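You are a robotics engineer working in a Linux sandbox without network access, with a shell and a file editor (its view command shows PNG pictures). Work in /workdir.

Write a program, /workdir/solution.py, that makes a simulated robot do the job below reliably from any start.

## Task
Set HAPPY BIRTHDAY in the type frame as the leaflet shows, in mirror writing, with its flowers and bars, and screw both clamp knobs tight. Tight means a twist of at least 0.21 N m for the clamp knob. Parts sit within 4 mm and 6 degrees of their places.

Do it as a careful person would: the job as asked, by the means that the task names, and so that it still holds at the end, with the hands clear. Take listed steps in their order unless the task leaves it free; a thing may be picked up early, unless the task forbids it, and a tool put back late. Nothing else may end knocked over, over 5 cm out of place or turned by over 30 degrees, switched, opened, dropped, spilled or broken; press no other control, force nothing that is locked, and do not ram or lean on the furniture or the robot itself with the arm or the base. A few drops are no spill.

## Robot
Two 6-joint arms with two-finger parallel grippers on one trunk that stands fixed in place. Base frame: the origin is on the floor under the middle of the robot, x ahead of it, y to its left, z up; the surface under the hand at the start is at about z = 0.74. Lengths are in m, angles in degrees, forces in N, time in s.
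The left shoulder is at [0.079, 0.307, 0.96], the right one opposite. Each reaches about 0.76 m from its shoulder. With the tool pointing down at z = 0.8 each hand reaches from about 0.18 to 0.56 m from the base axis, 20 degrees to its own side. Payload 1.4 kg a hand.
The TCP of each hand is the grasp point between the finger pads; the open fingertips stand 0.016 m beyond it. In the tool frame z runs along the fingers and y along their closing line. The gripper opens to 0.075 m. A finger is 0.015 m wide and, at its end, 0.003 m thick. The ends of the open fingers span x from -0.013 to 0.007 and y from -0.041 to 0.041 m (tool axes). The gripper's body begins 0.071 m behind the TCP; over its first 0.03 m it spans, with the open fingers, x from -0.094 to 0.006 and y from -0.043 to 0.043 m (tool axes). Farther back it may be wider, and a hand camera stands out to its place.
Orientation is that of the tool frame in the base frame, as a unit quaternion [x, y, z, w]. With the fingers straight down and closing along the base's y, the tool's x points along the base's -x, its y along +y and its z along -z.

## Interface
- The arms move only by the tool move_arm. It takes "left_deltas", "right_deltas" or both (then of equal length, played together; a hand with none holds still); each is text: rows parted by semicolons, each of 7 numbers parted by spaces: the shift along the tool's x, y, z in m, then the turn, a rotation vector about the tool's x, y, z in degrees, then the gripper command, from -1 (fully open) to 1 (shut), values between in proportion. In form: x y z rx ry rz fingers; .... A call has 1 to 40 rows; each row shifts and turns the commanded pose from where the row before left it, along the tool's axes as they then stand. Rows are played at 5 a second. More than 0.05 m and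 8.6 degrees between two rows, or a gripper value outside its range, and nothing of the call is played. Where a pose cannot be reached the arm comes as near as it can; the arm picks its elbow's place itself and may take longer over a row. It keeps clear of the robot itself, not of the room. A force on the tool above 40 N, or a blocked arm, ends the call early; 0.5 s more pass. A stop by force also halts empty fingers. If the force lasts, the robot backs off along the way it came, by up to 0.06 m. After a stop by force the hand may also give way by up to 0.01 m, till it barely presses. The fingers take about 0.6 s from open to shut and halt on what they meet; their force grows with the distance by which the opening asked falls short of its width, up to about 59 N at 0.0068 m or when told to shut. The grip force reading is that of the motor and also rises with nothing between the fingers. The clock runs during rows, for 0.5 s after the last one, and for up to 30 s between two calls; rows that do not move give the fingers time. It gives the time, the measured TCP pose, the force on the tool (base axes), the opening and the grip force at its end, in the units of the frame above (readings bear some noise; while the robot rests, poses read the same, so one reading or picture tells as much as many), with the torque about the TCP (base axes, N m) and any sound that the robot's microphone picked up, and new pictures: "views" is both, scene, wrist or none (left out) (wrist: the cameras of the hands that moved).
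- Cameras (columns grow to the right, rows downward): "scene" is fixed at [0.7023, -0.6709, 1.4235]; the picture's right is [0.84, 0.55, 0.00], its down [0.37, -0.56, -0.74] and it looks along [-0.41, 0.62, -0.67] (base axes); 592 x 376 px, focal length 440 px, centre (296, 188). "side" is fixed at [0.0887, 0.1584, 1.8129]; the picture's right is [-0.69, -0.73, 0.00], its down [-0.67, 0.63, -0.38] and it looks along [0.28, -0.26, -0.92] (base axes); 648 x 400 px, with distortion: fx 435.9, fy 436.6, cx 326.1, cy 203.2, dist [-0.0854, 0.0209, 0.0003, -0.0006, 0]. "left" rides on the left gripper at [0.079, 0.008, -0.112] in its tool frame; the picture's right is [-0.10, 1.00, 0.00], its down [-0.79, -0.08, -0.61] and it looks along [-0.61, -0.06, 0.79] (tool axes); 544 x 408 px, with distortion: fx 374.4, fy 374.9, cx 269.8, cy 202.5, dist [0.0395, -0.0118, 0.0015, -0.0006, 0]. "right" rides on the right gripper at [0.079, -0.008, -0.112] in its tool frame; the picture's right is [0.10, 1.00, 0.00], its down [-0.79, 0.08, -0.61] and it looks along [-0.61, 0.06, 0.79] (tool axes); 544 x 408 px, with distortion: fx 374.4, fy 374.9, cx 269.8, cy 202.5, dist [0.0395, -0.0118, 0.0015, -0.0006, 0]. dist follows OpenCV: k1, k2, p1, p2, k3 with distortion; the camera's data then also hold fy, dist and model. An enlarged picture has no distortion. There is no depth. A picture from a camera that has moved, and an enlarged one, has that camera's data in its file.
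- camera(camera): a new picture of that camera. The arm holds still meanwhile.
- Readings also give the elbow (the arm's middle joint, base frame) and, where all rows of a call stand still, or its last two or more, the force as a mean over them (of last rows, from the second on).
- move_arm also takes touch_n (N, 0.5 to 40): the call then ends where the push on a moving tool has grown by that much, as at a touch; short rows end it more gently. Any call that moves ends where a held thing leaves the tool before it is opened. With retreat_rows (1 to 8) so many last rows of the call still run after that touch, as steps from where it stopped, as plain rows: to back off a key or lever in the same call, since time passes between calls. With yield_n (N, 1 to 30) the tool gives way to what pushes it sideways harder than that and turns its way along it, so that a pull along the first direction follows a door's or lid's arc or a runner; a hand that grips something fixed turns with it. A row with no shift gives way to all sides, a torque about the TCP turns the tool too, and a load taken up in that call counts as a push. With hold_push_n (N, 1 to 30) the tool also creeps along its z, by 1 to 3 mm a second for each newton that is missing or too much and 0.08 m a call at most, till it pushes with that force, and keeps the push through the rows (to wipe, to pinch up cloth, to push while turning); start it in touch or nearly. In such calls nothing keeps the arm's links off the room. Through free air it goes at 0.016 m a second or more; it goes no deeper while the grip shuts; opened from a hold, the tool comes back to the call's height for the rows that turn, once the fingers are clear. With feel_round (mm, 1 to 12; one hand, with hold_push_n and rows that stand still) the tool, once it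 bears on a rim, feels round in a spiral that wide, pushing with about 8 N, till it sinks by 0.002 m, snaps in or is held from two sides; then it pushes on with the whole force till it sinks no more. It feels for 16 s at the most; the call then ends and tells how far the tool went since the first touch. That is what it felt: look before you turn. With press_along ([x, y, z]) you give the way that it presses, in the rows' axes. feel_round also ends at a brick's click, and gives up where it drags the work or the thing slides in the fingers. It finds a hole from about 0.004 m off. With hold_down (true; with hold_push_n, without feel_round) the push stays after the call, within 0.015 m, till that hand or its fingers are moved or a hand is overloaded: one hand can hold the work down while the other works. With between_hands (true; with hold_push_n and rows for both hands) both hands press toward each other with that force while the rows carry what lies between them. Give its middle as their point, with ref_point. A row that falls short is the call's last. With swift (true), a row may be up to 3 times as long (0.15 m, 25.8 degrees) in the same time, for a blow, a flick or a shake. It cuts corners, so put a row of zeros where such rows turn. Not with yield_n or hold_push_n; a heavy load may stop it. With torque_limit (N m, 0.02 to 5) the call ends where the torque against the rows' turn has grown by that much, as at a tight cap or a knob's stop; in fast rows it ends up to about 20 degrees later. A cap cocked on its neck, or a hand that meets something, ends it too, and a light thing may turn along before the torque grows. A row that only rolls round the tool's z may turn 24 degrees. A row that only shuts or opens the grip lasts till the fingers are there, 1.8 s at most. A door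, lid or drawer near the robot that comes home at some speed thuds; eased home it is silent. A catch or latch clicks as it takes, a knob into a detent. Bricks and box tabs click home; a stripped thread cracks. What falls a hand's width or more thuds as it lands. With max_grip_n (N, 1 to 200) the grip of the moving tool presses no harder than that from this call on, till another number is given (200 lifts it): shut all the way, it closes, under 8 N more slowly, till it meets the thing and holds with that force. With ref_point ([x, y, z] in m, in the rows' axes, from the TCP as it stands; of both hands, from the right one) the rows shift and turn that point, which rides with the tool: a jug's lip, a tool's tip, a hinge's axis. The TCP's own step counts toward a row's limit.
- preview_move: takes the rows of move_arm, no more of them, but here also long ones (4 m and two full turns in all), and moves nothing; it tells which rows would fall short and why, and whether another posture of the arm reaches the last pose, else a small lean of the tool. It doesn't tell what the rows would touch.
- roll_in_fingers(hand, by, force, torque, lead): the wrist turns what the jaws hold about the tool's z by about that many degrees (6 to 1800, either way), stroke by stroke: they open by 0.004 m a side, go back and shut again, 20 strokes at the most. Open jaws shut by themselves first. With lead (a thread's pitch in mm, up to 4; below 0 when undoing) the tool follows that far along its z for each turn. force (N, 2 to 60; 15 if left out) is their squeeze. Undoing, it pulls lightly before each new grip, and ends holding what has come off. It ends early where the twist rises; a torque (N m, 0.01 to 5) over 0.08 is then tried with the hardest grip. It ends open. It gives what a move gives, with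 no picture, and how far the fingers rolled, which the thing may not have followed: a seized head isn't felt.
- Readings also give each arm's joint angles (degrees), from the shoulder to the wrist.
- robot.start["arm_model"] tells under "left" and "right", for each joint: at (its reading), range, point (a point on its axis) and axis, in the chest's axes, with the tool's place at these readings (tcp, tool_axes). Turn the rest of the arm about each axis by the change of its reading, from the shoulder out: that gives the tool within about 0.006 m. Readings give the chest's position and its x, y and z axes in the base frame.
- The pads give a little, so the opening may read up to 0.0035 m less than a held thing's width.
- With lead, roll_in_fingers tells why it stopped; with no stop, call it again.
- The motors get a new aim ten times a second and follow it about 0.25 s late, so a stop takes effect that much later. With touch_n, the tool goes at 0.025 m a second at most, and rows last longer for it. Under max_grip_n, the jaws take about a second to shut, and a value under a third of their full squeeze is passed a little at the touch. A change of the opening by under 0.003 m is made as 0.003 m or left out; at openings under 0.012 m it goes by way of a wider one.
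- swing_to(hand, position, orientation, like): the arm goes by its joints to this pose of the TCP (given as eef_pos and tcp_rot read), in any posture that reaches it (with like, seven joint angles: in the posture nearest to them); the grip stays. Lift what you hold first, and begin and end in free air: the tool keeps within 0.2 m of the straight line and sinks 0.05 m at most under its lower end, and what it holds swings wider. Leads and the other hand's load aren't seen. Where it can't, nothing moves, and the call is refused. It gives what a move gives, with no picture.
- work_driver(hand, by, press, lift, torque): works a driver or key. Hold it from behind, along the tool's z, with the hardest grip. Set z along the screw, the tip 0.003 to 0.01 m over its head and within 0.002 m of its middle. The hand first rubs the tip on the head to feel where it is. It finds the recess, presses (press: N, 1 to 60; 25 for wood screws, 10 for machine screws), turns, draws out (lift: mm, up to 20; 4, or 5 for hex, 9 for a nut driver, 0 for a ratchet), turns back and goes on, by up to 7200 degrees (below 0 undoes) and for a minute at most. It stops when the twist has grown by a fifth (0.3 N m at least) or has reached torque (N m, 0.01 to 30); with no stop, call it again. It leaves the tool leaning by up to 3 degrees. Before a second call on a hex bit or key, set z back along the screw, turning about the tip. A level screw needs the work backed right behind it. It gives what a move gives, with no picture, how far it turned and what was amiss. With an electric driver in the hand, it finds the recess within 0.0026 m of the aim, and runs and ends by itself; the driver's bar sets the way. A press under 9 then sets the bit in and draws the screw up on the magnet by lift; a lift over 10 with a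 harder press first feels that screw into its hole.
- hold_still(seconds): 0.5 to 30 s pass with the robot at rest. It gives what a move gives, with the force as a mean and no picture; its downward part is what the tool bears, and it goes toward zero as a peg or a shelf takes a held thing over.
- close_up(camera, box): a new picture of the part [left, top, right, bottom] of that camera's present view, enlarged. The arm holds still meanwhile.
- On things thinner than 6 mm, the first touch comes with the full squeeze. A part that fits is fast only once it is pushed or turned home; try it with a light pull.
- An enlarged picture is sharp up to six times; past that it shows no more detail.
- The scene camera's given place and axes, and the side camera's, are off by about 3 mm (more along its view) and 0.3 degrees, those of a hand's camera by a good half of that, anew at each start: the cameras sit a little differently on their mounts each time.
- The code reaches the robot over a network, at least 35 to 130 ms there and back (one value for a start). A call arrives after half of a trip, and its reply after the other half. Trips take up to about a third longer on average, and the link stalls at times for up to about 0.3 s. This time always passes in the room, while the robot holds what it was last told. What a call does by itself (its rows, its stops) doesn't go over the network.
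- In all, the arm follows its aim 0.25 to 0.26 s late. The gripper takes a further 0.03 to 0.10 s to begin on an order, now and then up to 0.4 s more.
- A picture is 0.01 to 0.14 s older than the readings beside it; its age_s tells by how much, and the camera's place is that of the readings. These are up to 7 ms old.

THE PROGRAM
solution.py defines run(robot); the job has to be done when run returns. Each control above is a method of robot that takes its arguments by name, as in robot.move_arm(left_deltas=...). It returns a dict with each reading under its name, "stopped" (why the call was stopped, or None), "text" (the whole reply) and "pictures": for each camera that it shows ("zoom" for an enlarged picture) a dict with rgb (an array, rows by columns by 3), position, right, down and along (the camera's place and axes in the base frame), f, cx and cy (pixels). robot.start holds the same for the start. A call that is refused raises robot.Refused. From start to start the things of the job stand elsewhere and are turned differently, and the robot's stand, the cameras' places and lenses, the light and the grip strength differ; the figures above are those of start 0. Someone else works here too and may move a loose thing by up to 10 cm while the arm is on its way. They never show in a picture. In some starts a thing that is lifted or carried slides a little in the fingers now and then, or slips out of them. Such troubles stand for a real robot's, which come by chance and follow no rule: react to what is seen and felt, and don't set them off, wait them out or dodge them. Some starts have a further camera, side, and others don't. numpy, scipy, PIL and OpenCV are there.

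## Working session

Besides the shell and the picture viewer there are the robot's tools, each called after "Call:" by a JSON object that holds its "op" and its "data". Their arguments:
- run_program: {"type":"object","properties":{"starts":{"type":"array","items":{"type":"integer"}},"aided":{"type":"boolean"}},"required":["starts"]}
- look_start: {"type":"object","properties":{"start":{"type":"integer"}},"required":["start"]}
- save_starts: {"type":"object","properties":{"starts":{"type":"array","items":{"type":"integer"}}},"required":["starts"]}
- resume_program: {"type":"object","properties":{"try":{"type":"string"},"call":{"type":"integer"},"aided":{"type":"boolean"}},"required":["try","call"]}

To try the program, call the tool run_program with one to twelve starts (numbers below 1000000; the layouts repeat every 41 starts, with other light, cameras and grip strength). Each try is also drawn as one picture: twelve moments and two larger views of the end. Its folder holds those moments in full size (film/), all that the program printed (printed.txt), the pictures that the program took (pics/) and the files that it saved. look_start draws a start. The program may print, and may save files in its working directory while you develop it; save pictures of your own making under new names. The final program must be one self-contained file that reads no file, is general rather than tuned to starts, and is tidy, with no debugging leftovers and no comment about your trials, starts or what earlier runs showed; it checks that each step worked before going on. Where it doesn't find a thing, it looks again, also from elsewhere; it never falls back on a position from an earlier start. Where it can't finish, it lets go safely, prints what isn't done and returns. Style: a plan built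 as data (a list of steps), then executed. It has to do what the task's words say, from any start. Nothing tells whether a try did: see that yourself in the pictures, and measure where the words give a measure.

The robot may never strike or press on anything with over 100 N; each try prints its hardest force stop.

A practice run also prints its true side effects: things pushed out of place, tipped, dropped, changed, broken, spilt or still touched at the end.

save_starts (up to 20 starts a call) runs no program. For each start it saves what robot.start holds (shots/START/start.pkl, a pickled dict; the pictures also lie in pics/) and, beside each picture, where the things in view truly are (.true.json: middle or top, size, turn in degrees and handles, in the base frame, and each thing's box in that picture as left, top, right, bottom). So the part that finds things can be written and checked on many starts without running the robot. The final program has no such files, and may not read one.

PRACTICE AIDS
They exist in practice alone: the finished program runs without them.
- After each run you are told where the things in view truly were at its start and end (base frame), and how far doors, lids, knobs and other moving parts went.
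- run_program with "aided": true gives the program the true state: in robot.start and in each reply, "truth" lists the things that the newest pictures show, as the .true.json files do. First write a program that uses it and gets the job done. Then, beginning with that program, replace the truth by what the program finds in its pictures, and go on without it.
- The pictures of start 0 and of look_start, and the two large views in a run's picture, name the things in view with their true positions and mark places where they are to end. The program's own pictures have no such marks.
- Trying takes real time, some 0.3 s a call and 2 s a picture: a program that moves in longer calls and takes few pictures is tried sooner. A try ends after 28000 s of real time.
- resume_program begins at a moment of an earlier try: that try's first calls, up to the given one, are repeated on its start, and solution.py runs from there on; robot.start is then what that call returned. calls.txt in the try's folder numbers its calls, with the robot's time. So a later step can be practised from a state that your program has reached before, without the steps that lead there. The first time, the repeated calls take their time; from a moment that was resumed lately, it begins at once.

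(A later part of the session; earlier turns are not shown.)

```bash
cd /workdir; cat src/b_shapes.py
```

```text
# ---------------------------------------------------------------- shapes

WARM, INK, ANY, NONE = range(4)
DEPTH, WOOD, RELIEF = 29.9 * MM, 20.4 * MM, 22.7 * MM
WIDTH = dict(zip('*HAPYBIRTDSEN', np.array([27, 22, 24, 19, 23, 20, 12, 21.4, 18, 21, 19.5, 18.5, 23.4]) * MM))
GLYPHS = {
    'H': '-9.7,-12.5 -3.5,-12.5 -3.5,-3.2 3.5,-3.2 3.5,-12.5 9.7,-12.5 9.7,12.5 3.5,12.5 3.5,3.3 -3.5,3.3 -3.5,12.5 -9.7,12.5',
    'A': '-10.8,-12.5 -4.4,-12.5 -3.5,-9.1 3.5,-9.1 4.4,-12.5 10.8,-12.5 3.7,12.5 -3.7,12.5|0,5.5 2.2,-3.3 -2.2,-3.3',
    'P': '-8.2,4 -7.5,-.5 -5.6,-3.2 -2.6,-4.4 2.1,-4.4 2.1,-12.5 8.2,-12.5 8.2,12.5 -2.6,12.5 -5.6,11.3 -7.5,8.6'
         '|2.1,6.6 2.1,1.4 -1,1.4 -2.1,4 -1,6.6',
    'Y': '-3,-12.5 3,-12.5 3,-2.6 10.1,12.5 3.6,12.5 0,4.4 -3.6,12.5 -10.1,12.5 -3,-2.6',
    'B': '-5.5,.6 -8,-2 -8.7,-5.5 -7.7,-9.9 -4.2,-12.5 8.7,-12.5 8.7,12.5 -3.6,12.5 -7.4,10 -8.3,6 -7.6,2.7'
         '|2.7,7 2.7,2.8 -1.4,2.8 -2.2,4.9 -1.4,7|2.7,-2.5 2.7,-6.6 -1.9,-6.6 -2.8,-4.5 -1.9,-2.5',
    'I': '-3.1,-12.5 3.1,-12.5 3.1,12.5 -3.1,12.5',
    'R': '-9.2,-12.5 -2.5,-12.5 .6,-3.6 3.1,-3.6 3.1,-12.5 9.2,-12.5 9.2,12.5 -3.2,12.5 -6.5,11 -8.5,7.6 -8.8,3.5 -7.6,-.1 -5.5,-2.7'
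         '|3.1,6.4 3.1,2.3 -1.6,2.3 -2.7,4.3 -1.6,6.4',
    'T': '-2.6,-12.5 2.6,-12.5 2.6,6 7.7,6 7.7,12.5 -7.7,12.5 -7.7,6 -2.6,6',
    'D': '-9.2,0 -8.6,-5 -6.8,-9.1 -3.7,-11.6 1,-12.5 9.2,-12.5 9.2,12.5 1,12.5 -3.7,11.6 -6.8,9.1 -8.6,5'
         '|3,6.5 3,-6.5 0,-6.4 -2.1,-4.7 -2.8,0 -2.1,4.7 0,6.4',
    'S': '0,12.5 -4,11.8 -7,9.5 -8.3,3.9 -3,3.9 -2,6.4 1,6.7 2.2,5 1,3.9 -5,1.6 -7.4,-1 -8.1,-5 -6.9,-9.5 -4,-11.8 0,-12.5 '
         '3.8,-11.8 6.8,-9.3 7.9,-4.4 2.6,-4.4 1.4,-6.9 -1.6,-6.9 -2.3,-5.1 -.8,-4 5,-2.1 7.7,.6 8.3,4.5 6.9,9.6 4,11.9',
    'E': '8,-12.5 8,12.5 -7.7,12.5 -7.7,6.4 2.2,6.4 2.2,3.1 -6.2,3.1 -6.2,-2.8 2.2,-2.8 2.2,-6.4 -8,-6.4 -8,-12.5',
    'N': '-10.3,-12.5 -4.4,-12.5 4.2,.5 4.2,-12.5 10.3,-12.5 10.3,12.5 4.4,12.5 -4.2,-.5 -4.2,12.5 -10.3,12.5',
}
TWO_WAYS = {'*', 'H', 'I', 'S', 'N', 'bar', 'clamp'}
LONG = ('bar', 'clamp')
BAR = np.array([162, 18, 15]) * MM
CLAMP, HANDLE = np.array([162, 23.5, 14.8]) * MM, np.array([23.7, 11.7, 14]) * MM
KNOB_RADIUS, KNOB_HEAD, KNOB_TOP, FLANGE_RADIUS, FLANGE_TOP = np.array([12.5, 12, 22.7, 13.9, 1.5]) * MM
INSIDE = np.array([74.4, 81.9]) * MM
BED, RAIL, RAIL_TOP, POST_TOP, STUD_TOP = np.array([5.7, 12.4, 15.2, 18.9, 31]) * MM
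STUDS = np.array([[-55.2, -50], [-55.2, 50]]) * MM
LEAFLET, LEAFLET_LEAN = np.array([0.42, 0.297]), 30 * DEG


def rectangle(length, width, centre=(0, 0)):
    return np.array([[-1, -1], [1, -1], [1, 1], [-1, 1]]) * [length / 2, width / 2] + centre


def circle(radius, centre=(0, 0), n=16):
    t = np.arange(n) * 2 * np.pi / n
    return np.c_[np.cos(t), np.sin(t)] * radius / np.cos(np.pi / n) + centre


def glyph(kind):
    """Outlines of a block's raised mirror letter, each with the ink on its left."""
    if kind == '*':
        petal = (circle(0.95, n=10) * [3.9, 2.25] + [7.7, 0]) * MM
        return [petal @ rot(k * np.pi / 4 * Z)[:2, :2] for k in range(8)]
    loops = [np.array([p.split(',') for p in text.split()], np.float32) for text in GLYPHS[kind].split('|')]
    return [p[::1 if (cv2.contourArea(p, True) > 0) == (k == 0) else -1].astype(float) * MM for k, p in enumerate(loops)]


def prism(outline, low, high):
    return np.array([[*p, z] for z in (low, high) for p in outline])


def prism_edges(outline, low, high, look, step):
    """Rows of: point, stride, the normals of both faces, and how it looks as an outline and as a crease."""
    rows, crease = [], NONE if look == INK else ANY
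    ahead = np.roll(outline, -1, 0) - outline
    outward = unit(np.c_[ahead[:, 1], -ahead[:, 0], 0 * ahead[:, 0]])
    for i, (a, side, normal) in enumerate(zip(outline, ahead, outward)):
        lines = [([*a, z], [*side, 0], up, crease) for z, up in ((low, -Z), (high, Z))]
        if look != INK:
            lines.append(([*a, low], (high - low) * Z, outward[i - 1], crease if len(outline) == 4 else NONE))
        for start, span, other, inner in lines:
            n = max(1, round(np.linalg.norm(span) / step))
            stride = np.array(span) / n
            rows += [[*(start + stride * (k + 0.5)), *stride, *other, *normal, look, inner] for k in range(n)]
    return np.array(rows)


class Solids:
    """Convex bodies, each as the planes of its faces."""

    def __init__(self, bodies):
        self.bodies = list(bodies)
        self.planes = np.vstack(self.bodies + [np.zeros((0, 4))])
        self.starts = np.cumsum([0] + [len(b) for b in self.bodies])[:-1]

    @staticmethod
    def around(*corner_sets):
        return Solids(np.unique(ConvexHull(c).equations.round(7), axis=0) for c in corner_sets)

    @staticmethod
    def join(many):
        return Solids(b for solids in many for b in solids.bodies)

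    def at(self, T):
        M = inv(T)
        return Solids(b @ M for b in self.bodies)

    def gap(self, points):
        """How far each point is from the nearest body; below zero inside."""
        if not self.bodies:
            return np.ones(len(points))
        return np.maximum.reduceat(points @ self.planes[:, :3].T + self.planes[:, 3], self.starts, 1).min(1)

    def hide(self, points, eye, grow):
        """Which points are hidden from the eye."""
        if not self.bodies:
            return np.zeros(len(points), bool)
        out = points @ self.planes[:, :3].T + self.planes[:, 3] - grow
        rate = (eye - points) @ self.planes[:, :3].T + 1e-12
        enter = np.maximum.reduceat(np.where(rate < 0, -out / rate, 0), self.starts, 1)
        leave = np.minimum.reduceat(np.where(rate > 0, -out / rate, 1), self.starts, 1)
        return (leave > np.maximum(enter, 0)).any(1)


class Shape:
    def __init__(self, prisms, look, step, letter=(), inner=()):
        self.hulls = [prism(*p) for p in (*prisms, *inner)]
        self.letter = [prism(loop, z, z)[:len(loop)] for z in (WOOD, RELIEF) for loop in letter]
        self.solids = Solids.around(*self.hulls)
        self.corners = np.vstack(self.hulls)
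        self.radius = np.linalg.norm(self.corners, axis=1).max()
        self.middle = (self.corners.min(0) + self.corners.max(0)) / 2
        self.edges = np.vstack([prism_edges(*p, look, step) for p in prisms] + [prism_edges(loop, WOOD, RELIEF, INK, step) for loop in letter])


def frame_prisms():
    (x, y), r = INSIDE, RAIL
    parts = [(rectangle(2 * (x + r), 222.4 * MM), 0, BED)]
    for s, stud in zip((-1, 1), STUDS):
        parts += [(rectangle(r, 2 * (y + r), (s * (x + r / 2), 0)), BED, RAIL_TOP),
                  (rectangle(2 * x, r, (0, s * (y + r / 2))), BED, RAIL_TOP),
                  (circle(6.9 * MM, stud, 10), BED, POST_TOP), (circle(2.3 * MM, stud, 6), POST_TOP, STUD_TOP)]
    return parts


SHAPES = {kind: Shape([(rectangle(width, DEPTH), 0, WOOD)], WARM, 3 * MM, glyph(kind)) for kind, width in WIDTH.items()}
SHAPES['bar'] = Shape([(rectangle(*BAR[:2]), 0, BAR[2])], WARM, 4 * MM)
SHAPES['clamp'] = Shape([(rectangle(*CLAMP[:2]), 0, CLAMP[2]), (rectangle(*HANDLE[:2]), CLAMP[2], CLAMP[2] + HANDLE[2])], ANY, 4 * MM)
SHAPES['knob'] = Shape([(circle(FLANGE_RADIUS), 0, FLANGE_TOP), (circle(KNOB_RADIUS), KNOB_HEAD, KNOB_TOP)], WARM, 4 * MM,
                       inner=[(circle(6.5 * MM, n=8), FLANGE_TOP, KNOB_HEAD)])
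SHAPES['frame'] = Shape(frame_prisms(), ANY, 8 * MM)
EASEL = Solids.around(np.array([[x, y, z] for y in np.array([-1, 1]) * (LEAFLET[0] / 2 + 0.005) for x, z in
                                ((-0.003, 0), (0.15, 0), (0.15, 0.265))]))


def lying(kind, R):
    """The pose in which a thing, turned by R, touches a level floor, with its middle over the origin."""
    shape = SHAPES[kind]
    return pose(R, -(R @ shape.middle) * [1, 1, 0] - (np.vstack([shape.corners, *shape.letter]) @ R[2]).min() * Z)


def attitudes(kind):
    """The ways in which a thing can lie: how many quarter turns from upright, and the turn."""
    quarters = [0 * X, X, -X, 2 * X] + [Y, -Y] * (kind in WIDTH)
    return [(int(abs(q).sum()) % (2 if kind == 'bar' else 4), rot(q * np.pi / 2)) for q in quarters]


FINGERTIP = 0.016
FINGER = np.array([[x, y, z] for z, back, thick in ((FINGERTIP, -.004, .003), (-.006, -.026, .007), (-.05, -.07, .03))
                   for x in (back, .006) for y in (0, thick)])


def outline_points(corners, step):
    """Points on the edges of a convex body."""
    faces = np.unique(ConvexHull(corners).equations.round(7), axis=0)
    on = (abs(corners @ faces[:, :3].T + faces[:, 3]) < 1e-6).astype(int)
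    return np.unique(np.vstack([np.linspace(corners[a], corners[b], int(np.linalg.norm(corners[a] - corners[b]) / step) + 2)
                                for a, b in np.argwhere(np.triu(on @ on.T, 1) >= 2)]).round(5), axis=0)


FINGER_POINTS = np.vstack([outline_points(FINGER[:8], 5 * MM), outline_points(FINGER[4:], 15 * MM)])
PALM = prism(rectangle(0.1, 0.094, (-0.044, 0)), -0.12, -0.069)
CAMERA_POINTS = outline_points(prism(rectangle(0.028, 0.03, (0.084, 0)), -0.135, -0.102), 0.02)
HAND_POINTS = np.vstack([outline_points(PALM, 0.025), CAMERA_POINTS, np.linspace([0.025, 0, -0.12], [0.05, 0, -0.12], 2),
                         prism(circle(0.04, (-0.044, 0), 8), -0.2, -0.14)])


def hand_points(*openings):
    return np.vstack([HAND_POINTS] + [(FINGER_POINTS + Y * w / 2) * [1, s, 1] for w in openings for s in (-1, 1)])


STAND_EDGE, STAND_HEIGHTS = 0.14, (0.8, 0.85)
SHY_POINTS = np.vstack([np.linspace(*ends, 4) for s in (-1, 1) for ends in (
    ([0, .022 * s, .009], [0, .04 * s, -.057]), ([0, .04 * s, -.057], [-.085, .045 * s, -.059]), ([.088, .008 * s, -.126], [0, 0, -.144]))])


def stand_gap(tools):
    """How much nearer to the robot's plate and shoulders the arm would go from each of these tool poses."""
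    x, y, z = np.moveaxis(tools[..., :3, :3] @ SHY_POINTS.T + tools[..., :3, 3:], -2, 0)
    ahead, off = x - STAND_EDGE, np.maximum(STAND_HEIGHTS[0] - z, z - STAND_HEIGHTS[1])
    plate = np.hypot(np.maximum(ahead, 0), np.maximum(off, 0)) + np.minimum(np.maximum(ahead, off), 0)
    return np.minimum(plate, np.hypot(x - 0.06, abs(y) - 0.3) - 0.052).min(-1) - 0.034


def raised(tools, lift):
    """Tool poses lifted; near the robot's plate also drawn away from it, along the fingers' faces."""
    tools = shift(lift * Z) @ tools
    away = unit(np.cross(tools[..., :3, 1], Z) + 1e-9)
    away *= np.sign(away[..., :1])
    tools[..., :3, 3] += away * np.clip((0.025 - stand_gap(tools)) * away[..., 0] * 1.5, 0, min(0.8 * lift, 0.03))[..., None]
    return tools


def hand_camera(side):
    u, _, w = np.linalg.svd([[-.0972 * side, -.787, -.6095], [.9953, -.0768 * side, -.06 * side], [0, -.6125, .7905]])
    return pose(u @ w, [0.0789, 0.008 * side, -0.1125])


HAND_CAMERA = {hand: hand_camera(side) for hand, side in SIDE.items()}
```

```bash
cd /workdir; cat src/c_vision.py
```

```text
# ---------------------------------------------------------------- pictures

def camera_pose(picture):
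    return pose(np.array([picture[axis] for axis in ('right', 'down', 'along')]).T, picture['position'])


class View:
    """A picture without distortion. T is the camera's pose; free marks the pixels that show the room."""

    def __init__(self, picture, hand):
        self.hand, self.rgb, self.f = hand, picture['rgb'], picture['f']
        self.centre = np.array([picture['cx'], picture['cy']]) - 0.5
        self.size = self.rgb.shape[1::-1]
        self.free = np.ones(self.rgb.shape[:2], np.uint8)
        if picture.get('dist') is not None:
            square = np.array([[self.f, 0, self.centre[0]], [0, self.f, self.centre[1]], [0, 0, 1]])
            lens = square.copy()
            lens[1, 1] = picture['fy']
            maps = cv2.initUndistortRectifyMap(lens, np.array(picture['dist'], float), None, square, self.size, cv2.CV_32FC1)
            self.rgb = cv2.remap(self.rgb, *maps, cv2.INTER_CUBIC, borderMode=cv2.BORDER_REPLICATE)
            self.free = cv2.remap(self.free, *maps, cv2.INTER_NEAREST)
        self.T = self.colour = self.tone = self.things = None

    @property
    def eye(self):
        return self.T[:3, 3]

    def balance(self, grey):
        """Express the colours in terms of the table's."""
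        self.colour = cv2.GaussianBlur(self.rgb.astype(np.float32), (0, 0), 0.7) / np.float32(grey)
        self.tone = cv2.transform(self.colour, np.float32([[1, 0, -1], [1 / 3, 1 / 3, 1 / 3]]))

    def pixels(self, points):
        c = apply(inv(self.T), points)
        return self.centre + self.f * c[..., :2] / np.maximum(c[..., 2:], 1e-3)

    def on_plane(self, pixels, z):
        rays = np.c_[(pixels - self.centre) / self.f, np.ones(len(pixels))] @ self.T[:3, :3].T
        return self.eye + rays * ((z - self.eye[2]) / np.minimum(rays[:, 2], -1e-3))[:, None]

    @staticmethod
    def sample(image, pixels):
        n = pixels.size // 2
        maps = np.resize(np.clip(pixels, -9, 3e4).astype(np.float32), (n // 256 + 1, 256, 2))
        return cv2.remap(image, maps, None, cv2.INTER_LINEAR).reshape(maps.size // 2, -1)[:n].reshape(pixels.shape[:-1] + image.shape[2:])

    def shows(self, points):
        return self.sample(self.free, self.pixels(points)) > 0

    def detail(self, points):
        """Pixels to the millimetre on a level surface at these points, in the worse direction."""
        sight = self.eye - points
        return self.f * MM * sight[..., 2] / (sight ** 2).sum(-1)

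    def cover(self, corners):
        cv2.fillConvexPoly(self.free, cv2.convexHull(np.clip(self.pixels(corners), -1e4, 1e4).astype(np.int32)), 0)

    def from_above(self, z, step, least_detail):
        """The plane at height z as a map (rows along x): its points, their colours, and where it is seen."""
        coarse = grid(*[np.arange(a, b, 0.01) for a, b in WORK_AREA.T], [z])
        coarse = coarse[self.shows(coarse) & (self.detail(coarse) > least_detail)]
        if len(coarse) < 4:
            return None
        xs, ys = [np.arange(a - 0.02, b + 0.02, step) for a, b in zip(coarse.min(0)[:2], coarse.max(0))]
        points = grid(xs, ys, [z]).reshape(len(xs), len(ys), 3)
        pixels = self.pixels(points)
        blur = 0.4 * step / MM * np.median(self.detail(coarse))
        return points, self.sample(cv2.GaussianBlur(self.colour, (0, 0), blur), pixels), self.sample(self.free, pixels) > 0


@dataclass
class Fit:
    """A pose found from edges. For a small nudge d its cost is d.info.d - 2 pull.d.

    shown is the share of the edges, or of the letter's, that lay in view, and share that of these which were found;
    telling is the same for the edges that tell most: a block's letter, or those across a bar.
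    """
    T: np.ndarray
    info: np.ndarray
    pull: np.ndarray
    shown: float
    share: float
    telling: float
    count: int


LEGIBLE = np.sin(35 * DEG)


def seen_edges(view, shape, T, others):
    """The shape's edge points that the view shows (points, strides, outward directions, looks), and their share."""
    E, eye = shape.edges, apply(inv(T), view.eye)
    sight = unit(eye - E[:, :3])
    a, b = (sight * E[:, 6:9]).sum(1), (sight * E[:, 9:12]).sum(1)
    near = np.minimum(a, b)
    look = np.where(near <= 0, E[:, 12], np.where(near > 0.15, E[:, 13], NONE))
    look[(look == INK) & (unit(eye - shape.middle)[2] < LEGIBLE)] = NONE
    keep = np.flatnonzero((np.maximum(a, b) > 0) & (look != NONE))
    keep = keep[~shape.solids.hide(E[keep, :3], eye, -0.2 * MM)]
    points = apply(T, E[keep, :3])
    shown = view.shows(points) & ~others.hide(points, view.eye, 1.5 * MM)
    share, keep = max(shown.mean(), shown[look[keep] == INK].sum() / max((look[keep] == INK).sum(), 12)), keep[shown]
    return E[keep, :3], E[keep, 3:6], E[keep, 6:9] + E[keep, 9:12], look[keep], share


def edge_profiles(view, edges, T, reach):
    """Edge strength across each edge point, the edges' normals, and pixels moved for a nudge of T."""
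    R = T[:3, :3]
    arms, strides, outward, look = edges[0] @ R.T, edges[1] @ R.T, edges[2] @ R.T, edges[3][:, None]
    points = arms + T[:3, 3]
    at = view.pixels(points)
    along = view.pixels(points + strides / 2) - view.pixels(points - strides / 2)
    normal = unit(along[:, ::-1] * [1, -1] + 1e-9)
    normal *= np.where(((view.pixels(points + 1e-4 * outward) - at) * normal).sum(1) < 0, -1, 1)[:, None]
    lanes = at[:, None] + np.array([-.3, -.1, .1, .3])[:, None] * along[:, None]
    spots = lanes[:, :, None] + np.arange(-reach - 1, reach + 2)[:, None] * normal[:, None, None]
    tone, free = view.sample(view.tone, spots).mean(1), view.sample(view.free, spots).min(1)
    warm, light = np.moveaxis(tone[:, 2:] - tone[:, :-2], -1, 0)
    strength = np.where(look == WARM, -3 * warm, np.where(look == INK, light, np.hypot(light, 2 * warm)))
    strength = np.maximum(strength, 0) / np.maximum(tone[..., 1].mean(1, keepdims=True), 0.15) * free[:, 2:] * free[:, :-2]
    c = apply(inv(view.T), points)
    rate = (view.f / c[:, 2:] * np.c_[normal, -(normal * c[:, :2]).sum(1) / c[:, 2]]) @ view.T[:3, :3].T
    return strength, normal, np.c_[rate, np.cross(arms, rate)]


def nearest_peaks(strength, expected, width):
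    reach = strength.shape[1] // 2
    a, b, c = strength[:, :-2], strength[:, 1:-1], strength[:, 2:]
    places = np.arange(1 - reach, reach) + 0.5 * (a - c) / np.minimum(a - 2 * b + c, -1e-6)
    trust = ((b >= c) & (b > a) & (a > 0) & (c > 0)) * b / (b + 0.12) * np.exp(-0.5 * ((places - expected[:, None]) / width) ** 2)
    best = np.arange(len(strength)), trust.argmax(1)
    return np.where(trust[best] > 0, places[best], 0), trust[best]


def fit_edges(view, shape, T, doubt, play, others):
    """Slide a shape onto the picture's edges from T, whose covariance is doubt, seeking as far as play."""
    stiffness, moved = np.linalg.inv(doubt), np.zeros(6)
    first = int(np.clip(2 + play * view.f / np.linalg.norm(apply(T, shape.middle) - view.eye), 5, 24))
    for reach, widths in ((first, (first / 4 + 1, 3, 2)), (6, (2, 1.5)), (4, (1.5, 1.2))):
        edges = seen_edges(view, shape, T, others)
        if len(edges[0]) < 12:
            return None
        strength, normal, J = edge_profiles(view, edges, T, reach)
        expected = np.zeros(len(J))
        if not moved.any():
            slides = grid(*[np.arange(1 - reach, reach)] * 2)
            slides = slides[np.hypot(*slides.T) < reach]
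            hits = (strength / (strength + 0.12))[np.arange(len(J)), np.rint(slides @ normal.T).astype(int) + reach]
            expected = normal @ slides[(hits.mean(1) - 0.05 * (slides ** 2).sum(1) / reach ** 2).argmax()]
        for width in widths:
            found, trust = nearest_peaks(strength, expected, width)
            info = J.T @ (J * trust[:, None]) / 2
            d = np.linalg.solve(info + stiffness, J.T @ (trust * found) / 2 - stiffness @ moved)
            expected = J @ d
        T, moved = nudge(T, d), moved + d
    good = (trust > 0.2) & (abs(found - expected) < 1.2)
    ink = edges[3] == INK
    share = min(part.mean() for part in (good, good[ink], good[~ink]) if len(part) >= 12)
    telling = good[ink if shape.letter else abs(unit(edges[1])[:, 0]) < 0.5]
    return Fit(T, info, J.T @ (trust * (found - expected)) / 2, edges[4], share, telling.sum() / max(len(telling), 20), good.sum())


# ---------------------------------------------------------------- finding things in a picture

CELL, PATCH, TURNS = 1.25 * MM, 32, 36


def glyph_templates():
    """For each letter and turn: the ink's pattern and the block's top, as flat pictures."""
    patterns, tops = [], []
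    for kind, k in itertools.product(WIDTH, range(TURNS)):
        R, pair = rot(2 * np.pi * k / TURNS * Z)[:2, :2], []
        for loops in (glyph(kind), [rectangle(WIDTH[kind], DEPTH)]):
            fine = np.zeros((4 * PATCH, 4 * PATCH), np.float32)
            cv2.fillPoly(fine, [np.rint((p @ R.T)[:, ::-1] / CELL * 4 + 2 * PATCH - 0.5).astype(np.int32) for p in loops], 1)
            pair.append(cv2.GaussianBlur(cv2.resize(fine, (PATCH, PATCH), interpolation=cv2.INTER_AREA), (0, 0), 0.5).ravel())
        ink, top = pair
        pattern = top * ((ink * top).sum() / top.sum() - ink)
        patterns.append(pattern / np.sqrt((pattern ** 2 / np.maximum(top, 1e-6)).sum()))
        tops.append(top)
    return np.array(patterns).T, np.array(tops).T


PATTERNS, TOPS = glyph_templates()


def summits(image, level, apart):
    best = cv2.dilate(image, np.ones((apart, apart), np.uint8))
    cells = np.argwhere((image == best) & (image > level))
    return cells[np.argsort(-image[tuple(cells.T)])][:40]


def tints(colour):
    """Brightness, and how much of the colour is redness and yellowness."""
    red, green, blue = np.moveaxis(colour, -1, 0)
    light = (red + green + blue) / 3
    return light, (red - green) / (light + 0.1), (green - blue) / (light + 0.1)


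def find_small_things(view, wanted):
    """Guesses at blocks and knobs: for each spot, a list of (score, kind, pose), best first."""
    above = view.from_above(TABLE + WOOD + 1.5 * MM, CELL, 0.45)
    if above is None:
        return []
    points, colour, seen = above
    light, red, yellow = tints(colour)
    ink = cv2.GaussianBlur(np.clip(np.minimum(red - yellow, red), 0, 0.25) * seen * (light < 1.1), (0, 0), 5)
    brass = cv2.GaussianBlur(np.clip(yellow - 0.3, 0, 0.3) * seen, (0, 0), 6)
    guesses = []
    for cell in summits(brass, 0.12, 21):
        x, y, _ = view.on_plane(view.pixels(points[tuple(cell)][None]), TABLE + 0.6 * KNOB_TOP)[0]
        if wanted(points[tuple(cell)]):
            guesses.append([(0.75, 'knob', flat(x, y, 0))])
    slack = 5
    padded = np.pad(np.log(colour[..., 1] + 0.1), PATCH // 2 + slack, 'edge')
    for i, j in summits(ink, 0.03, 13):
        if not wanted(points[i, j]):
            continue
        window = padded[i:i + PATCH + 2 * slack, j:j + PATCH + 2 * slack]
        patches = np.lib.stride_tricks.sliding_window_view(window, (PATCH, PATCH)).reshape(-1, PATCH ** 2)
        scatter = patches ** 2 @ TOPS - (patches @ TOPS) ** 2 / TOPS.sum(0)
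        scores = (patches @ PATTERNS / np.sqrt(scatter + 0.01 * TOPS.sum(0))).T.reshape(len(WIDTH), TURNS, 2 * slack + 1, -1)
        options = []
        for kind, table in zip(WIDTH, scores):
            k, a, b = np.unravel_index(table.argmax(), table.shape)
            x, y = points[i, j, :2] + (np.array([a, b]) - slack - 0.5) * CELL
            options.append((table.max(), kind, flat(x, y, 2 * np.pi * k / TURNS)))
        guesses.append(sorted(options, key=lambda option: -option[0])[:3])
    return sorted(guesses, key=lambda options: -options[0][0])


def find_rectangles(view, z, outlines, turns, warm, wanted):
    """Poses at which rectangles of these sizes about one centre best match the edges at height z."""
    step = 2 * MM
    above = view.from_above(TABLE + z, step, 0.4)
    if above is None:
        return []
    points, colour, seen = above
    light, red, yellow = tints(colour)
    image = 2 * red if warm else np.dstack([np.log(light + 0.1), 2 * (red + yellow)])
    seen = cv2.erode((seen & wanted(points.reshape(-1, 3)).reshape(seen.shape)).astype(np.uint8), np.ones((3, 3)))
    slopes = [(cv2.Sobel(image, -1, 1 - axis, axis, scale=0.25).T * seen.T).T for axis in (1, 0)]
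    n, peaks = int(np.hypot(*seen.shape)), []
    for yaw in turns:
        R = rot(yaw * Z)[:2, :2]
        origin = np.array(seen.shape) / 2 - R @ [n / 2, n / 2]
        warp = np.c_[R[::-1, ::-1], origin[::-1]]
        score = 0
        for axis in (0, 1):
            across = cv2.warpAffine(slopes[0] * np.float32(R[0, axis]) + slopes[1] * np.float32(R[1, axis]), warp, (n, n),
                                    flags=cv2.INTER_LINEAR | cv2.WARP_INVERSE_MAP)
            across = cv2.blur(across, (7, 1) if axis == 0 else (1, 7))
            for size, sign in itertools.product(outlines, (-1, 1)):
                edge = np.maximum(sign * across, 0) if warm else np.hypot(across[..., 0], across[..., 1])
                span = round(size[1 - axis] / step) | 1
                side = cv2.blur(edge / (edge + 0.1), (span, 1) if axis == 0 else (1, span))
                score = score + np.roll(np.sqrt(size[1 - axis] * (side + 1e-3)), sign * round(size[axis] / 2 / step), axis)
        for cell in summits(score.astype(np.float32), 0.6 * score.max(), 25)[:6]:
            peaks.append((score[tuple(cell)], flat(*(points[0, 0, :2] + (R @ cell + origin) * step), yaw)))
    kept = []
    for _, T in sorted(peaks, key=lambda peak: -peak[0]):
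        if len(kept) < 8 and all(np.linalg.norm(T[:3, 3] - K[:3, 3]) > 0.02 for K in kept):
            kept.append(T)
    return kept


def find_leaflet(view, frame):
    """The match and pose of the leaflet's foot, sought behind the frame by its pattern of drawings."""
    spots = grid(np.arange(8, 420, 14), np.arange(36, 297, 14))
    shade = np.zeros(len(spots))
    panels = [(18 + 100 * c, 52 + 88 * r, 102 + 100 * c, 114 + 88 * r, 0.5) for r, c in itertools.product(range(3), range(4))][:9]
    for left, top, right, bottom, dark in panels + [(15, 44, 104, 107, 1), (132, 212, 237, 288, 1), (290, 218, 373, 286, 1)]:
        shade[((spots > (left, top)) & (spots < (right, bottom))).all(1)] = dark
    up = LEAFLET[1] - spots[:, 1] * MM
    sheet = np.c_[up * np.sin(LEAFLET_LEAN), LEAFLET[0] / 2 - spots[:, 0] * MM, 0.006 + up * np.cos(LEAFLET_LEAN)]
    light = cv2.GaussianBlur(view.tone[..., 1], (0, 0), 5 * MM * view.f / np.linalg.norm(view.eye - frame[:3, 3]))
    best = (0.0, flat(frame[0, 3] + 0.22, frame[1, 3], 0))
    for scale in (1, 0.25):
        centre = best[1]
        slides = grid(np.arange(-8, 9) * 0.01 * scale, np.arange(-12, 13) * 0.012 * scale, [0])
        for yaw in np.arange(-6, 7) * 2.5 * DEG * scale:
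            T = nudge(centre, np.r_[0, 0, 0, yaw * Z])
            pixels = view.pixels(apply(T, sheet) + slides[:, None])
            seen = view.sample(view.free, pixels).astype(np.float32)
            a, b = [seen * (v - ((seen * v).sum(1) / (seen.sum(1) + 1))[:, None]) for v in (view.sample(light, pixels), -shade)]
            match = (a * b).sum(1) / np.sqrt((a * a).sum(1) * (b * b).sum(1) + 1e-6) * seen.mean(1) ** 0.3
            if match.max() > best[0]:
                best = (match.max(), shift(slides[match.argmax()]) @ T)
    return best


# ---------------------------------------------------------------- finding a thing that lies anyhow

BARE, IRON, STEEL, MAPLE, INKED, CHERRY, BRASS = range(7)
MATERIAL = {'frame': IRON, 'clamp': STEEL, 'bar': CHERRY, 'knob': BRASS, **dict.fromkeys(WIDTH, MAPLE)}
# For each material: the means and scatters of its log brightness, redness and yellowness.
COLOURS = np.float32([[0, 0, 0, .22, .012, .015], [-.55, .03, -.03, .45, .02, .035], [-.1, .04, 0, .35, .025, .05],
                      [-.35, .18, .2, .35, .035, .045], [-1, .28, 0, .3, .06, .055], [-.65, .41, .21, .3, .06, .045],
                      [-.65, .31, .54, .45, .08, .1]])


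def sketch(view, kind, T):
    """The materials that a thing at T shows: a patch of the picture, and the slices where it lies."""
    shape = SHAPES[kind]
    groups = shape.hulls + shape.letter
    pixels = np.clip(view.pixels(apply(T, np.vstack(groups))), -3e3, 3e3)
    low, high = [np.clip(p, 0, view.size).astype(int) for p in (pixels.min(0), pixels.max(0) + 2)]
    patch = np.zeros((high - low)[::-1], np.uint8)
    groups = np.split(np.rint(4 * (pixels - low)).astype(np.int32), np.cumsum([len(g) for g in groups])[:-1])
    n, half = len(shape.hulls), len(shape.letter) // 2
    layers = [([cv2.convexHull(g)], MATERIAL[kind]) for g in groups[:n]] + [(groups[n:n + half], INKED), (groups[n + half:], INKED)]
    for loops, material in layers[::1 if (view.eye - T[:3, 3]) @ T[:3, 2] > WOOD else -1]:
        if loops and patch.size:
            cv2.fillPoly(patch, loops, material, shift=2)
    return patch, (slice(low[1], high[1]), slice(low[0], high[0]))


class Witness:
    """A view, and for each pixel and material, how much better that explains its colour than the known things do."""

    def __init__(self, view, things, easel):
        self.view, self.room = view, Solids.join(thing.solids for thing in things)
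        light, red, yellow = tints(view.colour)
        misfit = (((np.dstack([np.log(light + 0.05), red, yellow])[:, :, None] - COLOURS[:, :3]) / COLOURS[:, 3:]) ** 2).sum(-1)
        odds = (1 + misfit / 5) ** -4 / COLOURS[:, 3:].prod(1)
        self.chance = odds / odds.sum(-1, keepdims=True)
        expected = np.zeros(light.shape, np.uint8)
        for thing in sorted(things, key=lambda t: (t.kind != 'frame', -np.linalg.norm(t.middle - view.eye))):
            patch, where = sketch(view, thing.kind, thing.T)
            expected[where] = np.where(patch > 0, patch, expected[where])
        self.expected = expected[..., None] == np.arange(len(COLOURS))
        self.easel = easel

    def signs(self, kind, points):
        """How much of the picture round each point has the thing's colours with nothing known to account for them; nan if unseen."""
        view, materials = self.view, [MATERIAL[kind]] + [INKED] * (kind in WIDTH)
        near = cv2.dilate(self.expected[..., materials].astype(np.uint8), np.ones((5, 5))).reshape(*view.free.shape, -1)
        odd = cv2.GaussianBlur((self.chance[..., materials] * (1 - near)).sum(-1) * view.free, (0, 0), 5 * MM * view.f / (view.eye[2] - TABLE))
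        beyond = view.on_plane(view.pixels(points), TABLE)
        shown = view.shows(points) & (view.detail(points) > 0.5) & ~self.easel.hide(beyond, view.eye, 0.008)
        return np.where(shown, view.sample(odd, view.pixels(points)), np.nan)

    def gains(self, centre, radius):
        """What each material would gain at each pixel, per unit of area, for a thing of this size about centre."""
        view = self.view
        pixels = grid(*[np.arange(0, n, 2) for n in view.size[::-1]])[:, ::-1]
        points = view.on_plane(pixels, centre[2] + 4 * MM)
        clear = np.linalg.norm(points - centre, axis=1) < 2 * radius + 0.04
        clear[clear] = ~self.room.hide(points[clear], view.eye, -MM) & ~self.easel.hide(points[clear], view.eye, 0)
        clear = cv2.resize(clear.reshape(-1, view.size[0] // 2).astype(np.uint8), view.size) * view.free
        gains = (self.chance - (self.chance * self.expected).sum(-1, keepdims=True)) * clear[..., None] * (np.arange(len(COLOURS)) != BARE)
        return cv2.GaussianBlur(np.float32(gains * (np.linalg.norm(view.eye - centre) / view.f) ** 2), (0, 0), 0.8)


def climb(score, T, middle, steps):
    """Nudge a pose about its middle by ever smaller steps while that raises its score."""
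    best = score(T)
    for size in (1, 0.5, 0.25, 0.12):
        before = -np.inf
        while best > before:
            before = best
            for step in [*steps, *-steps]:
                trial = nudge(T @ shift(middle), size * step) @ shift(-middle)
                best, T = max((best, T), (score(trial), trial), key=lambda entry: entry[0])
    return best, T


def check_edges(witnesses, kind, T, freedom):
    """Slide a pose onto the edges in all the views; return the share of the edges that were found, and the pose."""
    shape, shares = SHAPES[kind], [0]
    for play in (7, 4, 2):
        doubt = spread(play / 2, play / 2 * MM / shape.radius / DEG) * np.maximum(freedom, 0.5 / play)
        fits = [fit_edges(w.view, shape, T, np.diag(doubt ** 2), play * MM, w.room) for w in witnesses]
        fits = [fit for fit in fits if fit is not None and fit.shown > 0.3]
        if fits:
            info = sum(fit.info * fit.share for fit in fits) + np.diag(np.maximum(doubt * freedom, 1e-6) ** -2)
            T = nudge(T, np.linalg.solve(info, sum(fit.info @ offset(T, fit.T) * fit.share for fit in fits)))
            shares = [fit.share for fit in fits]
    return sum(shares) / max(len(shares), 3), T


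def find_pose(witnesses, kind, centre, floor):
    """The pose near centre that best explains the views and whether the thing lies flat on the floor in it; None if none does."""
    shape, room = SHAPES[kind], witnesses[-1].room
    room = Solids(body for body in room.bodies if (body @ [*centre, 1]).max() < 2 * shape.radius + 0.02)
    gains, rim = [w.gains(centre, shape.radius) for w in witnesses], np.vstack([shape.edges[::5, :3], shape.middle])

    def score(T):
        points = apply(T, rim)
        sunk = max(0, -room.gap(points).min() - MM, TABLE - points[:, 2].min())
        patches = [(gain, *sketch(w.view, kind, T)) for w, gain in zip(witnesses, gains)]
        return np.mean([np.take_along_axis(gain[where], patch[..., None], 2).sum() for gain, patch, where in patches]) - 3 * sunk ** 2

    def climbed(poses, n, freedom):
        """The n best of these poses, each moved to where it is better still."""
        steps = np.diag(spread(4, min(14, 6 * MM / shape.radius / DEG)))[freedom > 0]
        return [climb(score, T, shape.middle, np.vstack([steps, *[[*T[:3, 0] * 0.02, 0, 0, 0]] * (kind in LONG)]))[1]
                for T in sorted(poses, key=score, reverse=True)[:n]]

    sliding, free, yaws = np.array([1, 1, 0, 0, 0, 1]), np.ones(6), np.arange(0, 360, 8 if kind in LONG else 20) * DEG
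    poses = [T for _, R in attitudes(kind) for T in climbed([flat(*centre[:2], yaw, floor) @ lying(kind, R) for yaw in yaws], 3, sliding)]
    options = [(*check_edges(witnesses, kind, T, sliding), True) for T in poses]
    if room.gap(centre[None])[0] < shape.radius + 5 * MM:
        poses = climbed([pose(R, centre - R @ shape.middle) for R in Rotation.random(600, random_state=0).as_matrix()], 8, free) + climbed(poses, 3, free)
        best = max(poses, key=score) @ shift(shape.middle)
        poses += climbed([best @ pose(R) @ shift(-shape.middle) for R in Rotation.create_group('O').as_matrix()], 5, free)
        options += [(*check_edges(witnesses, kind, T, free), False) for T in poses]
    options = [(score(T), share, T, lies_flat) for share, T, lies_flat in options if lies_flat or room.gap(apply(T, rim)).min() < 4 * MM]
    most = max(max(option[0] for option in options), 1e-4)
    options = [(share + 0.3 * gain / most + 0.05 * lies_flat, T, lies_flat) for gain, share, T, lies_flat in options if share > 0.58 and gain > 0]
    find_pose.note = sorted([(round(o[0], 2), o[2], o[1][2, :3].round(1).tolist()) for o in options], reverse=True)[:5], round(most * 1e6)
    return max(options, key=lambda option: option[0])[1:] if options else None
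```

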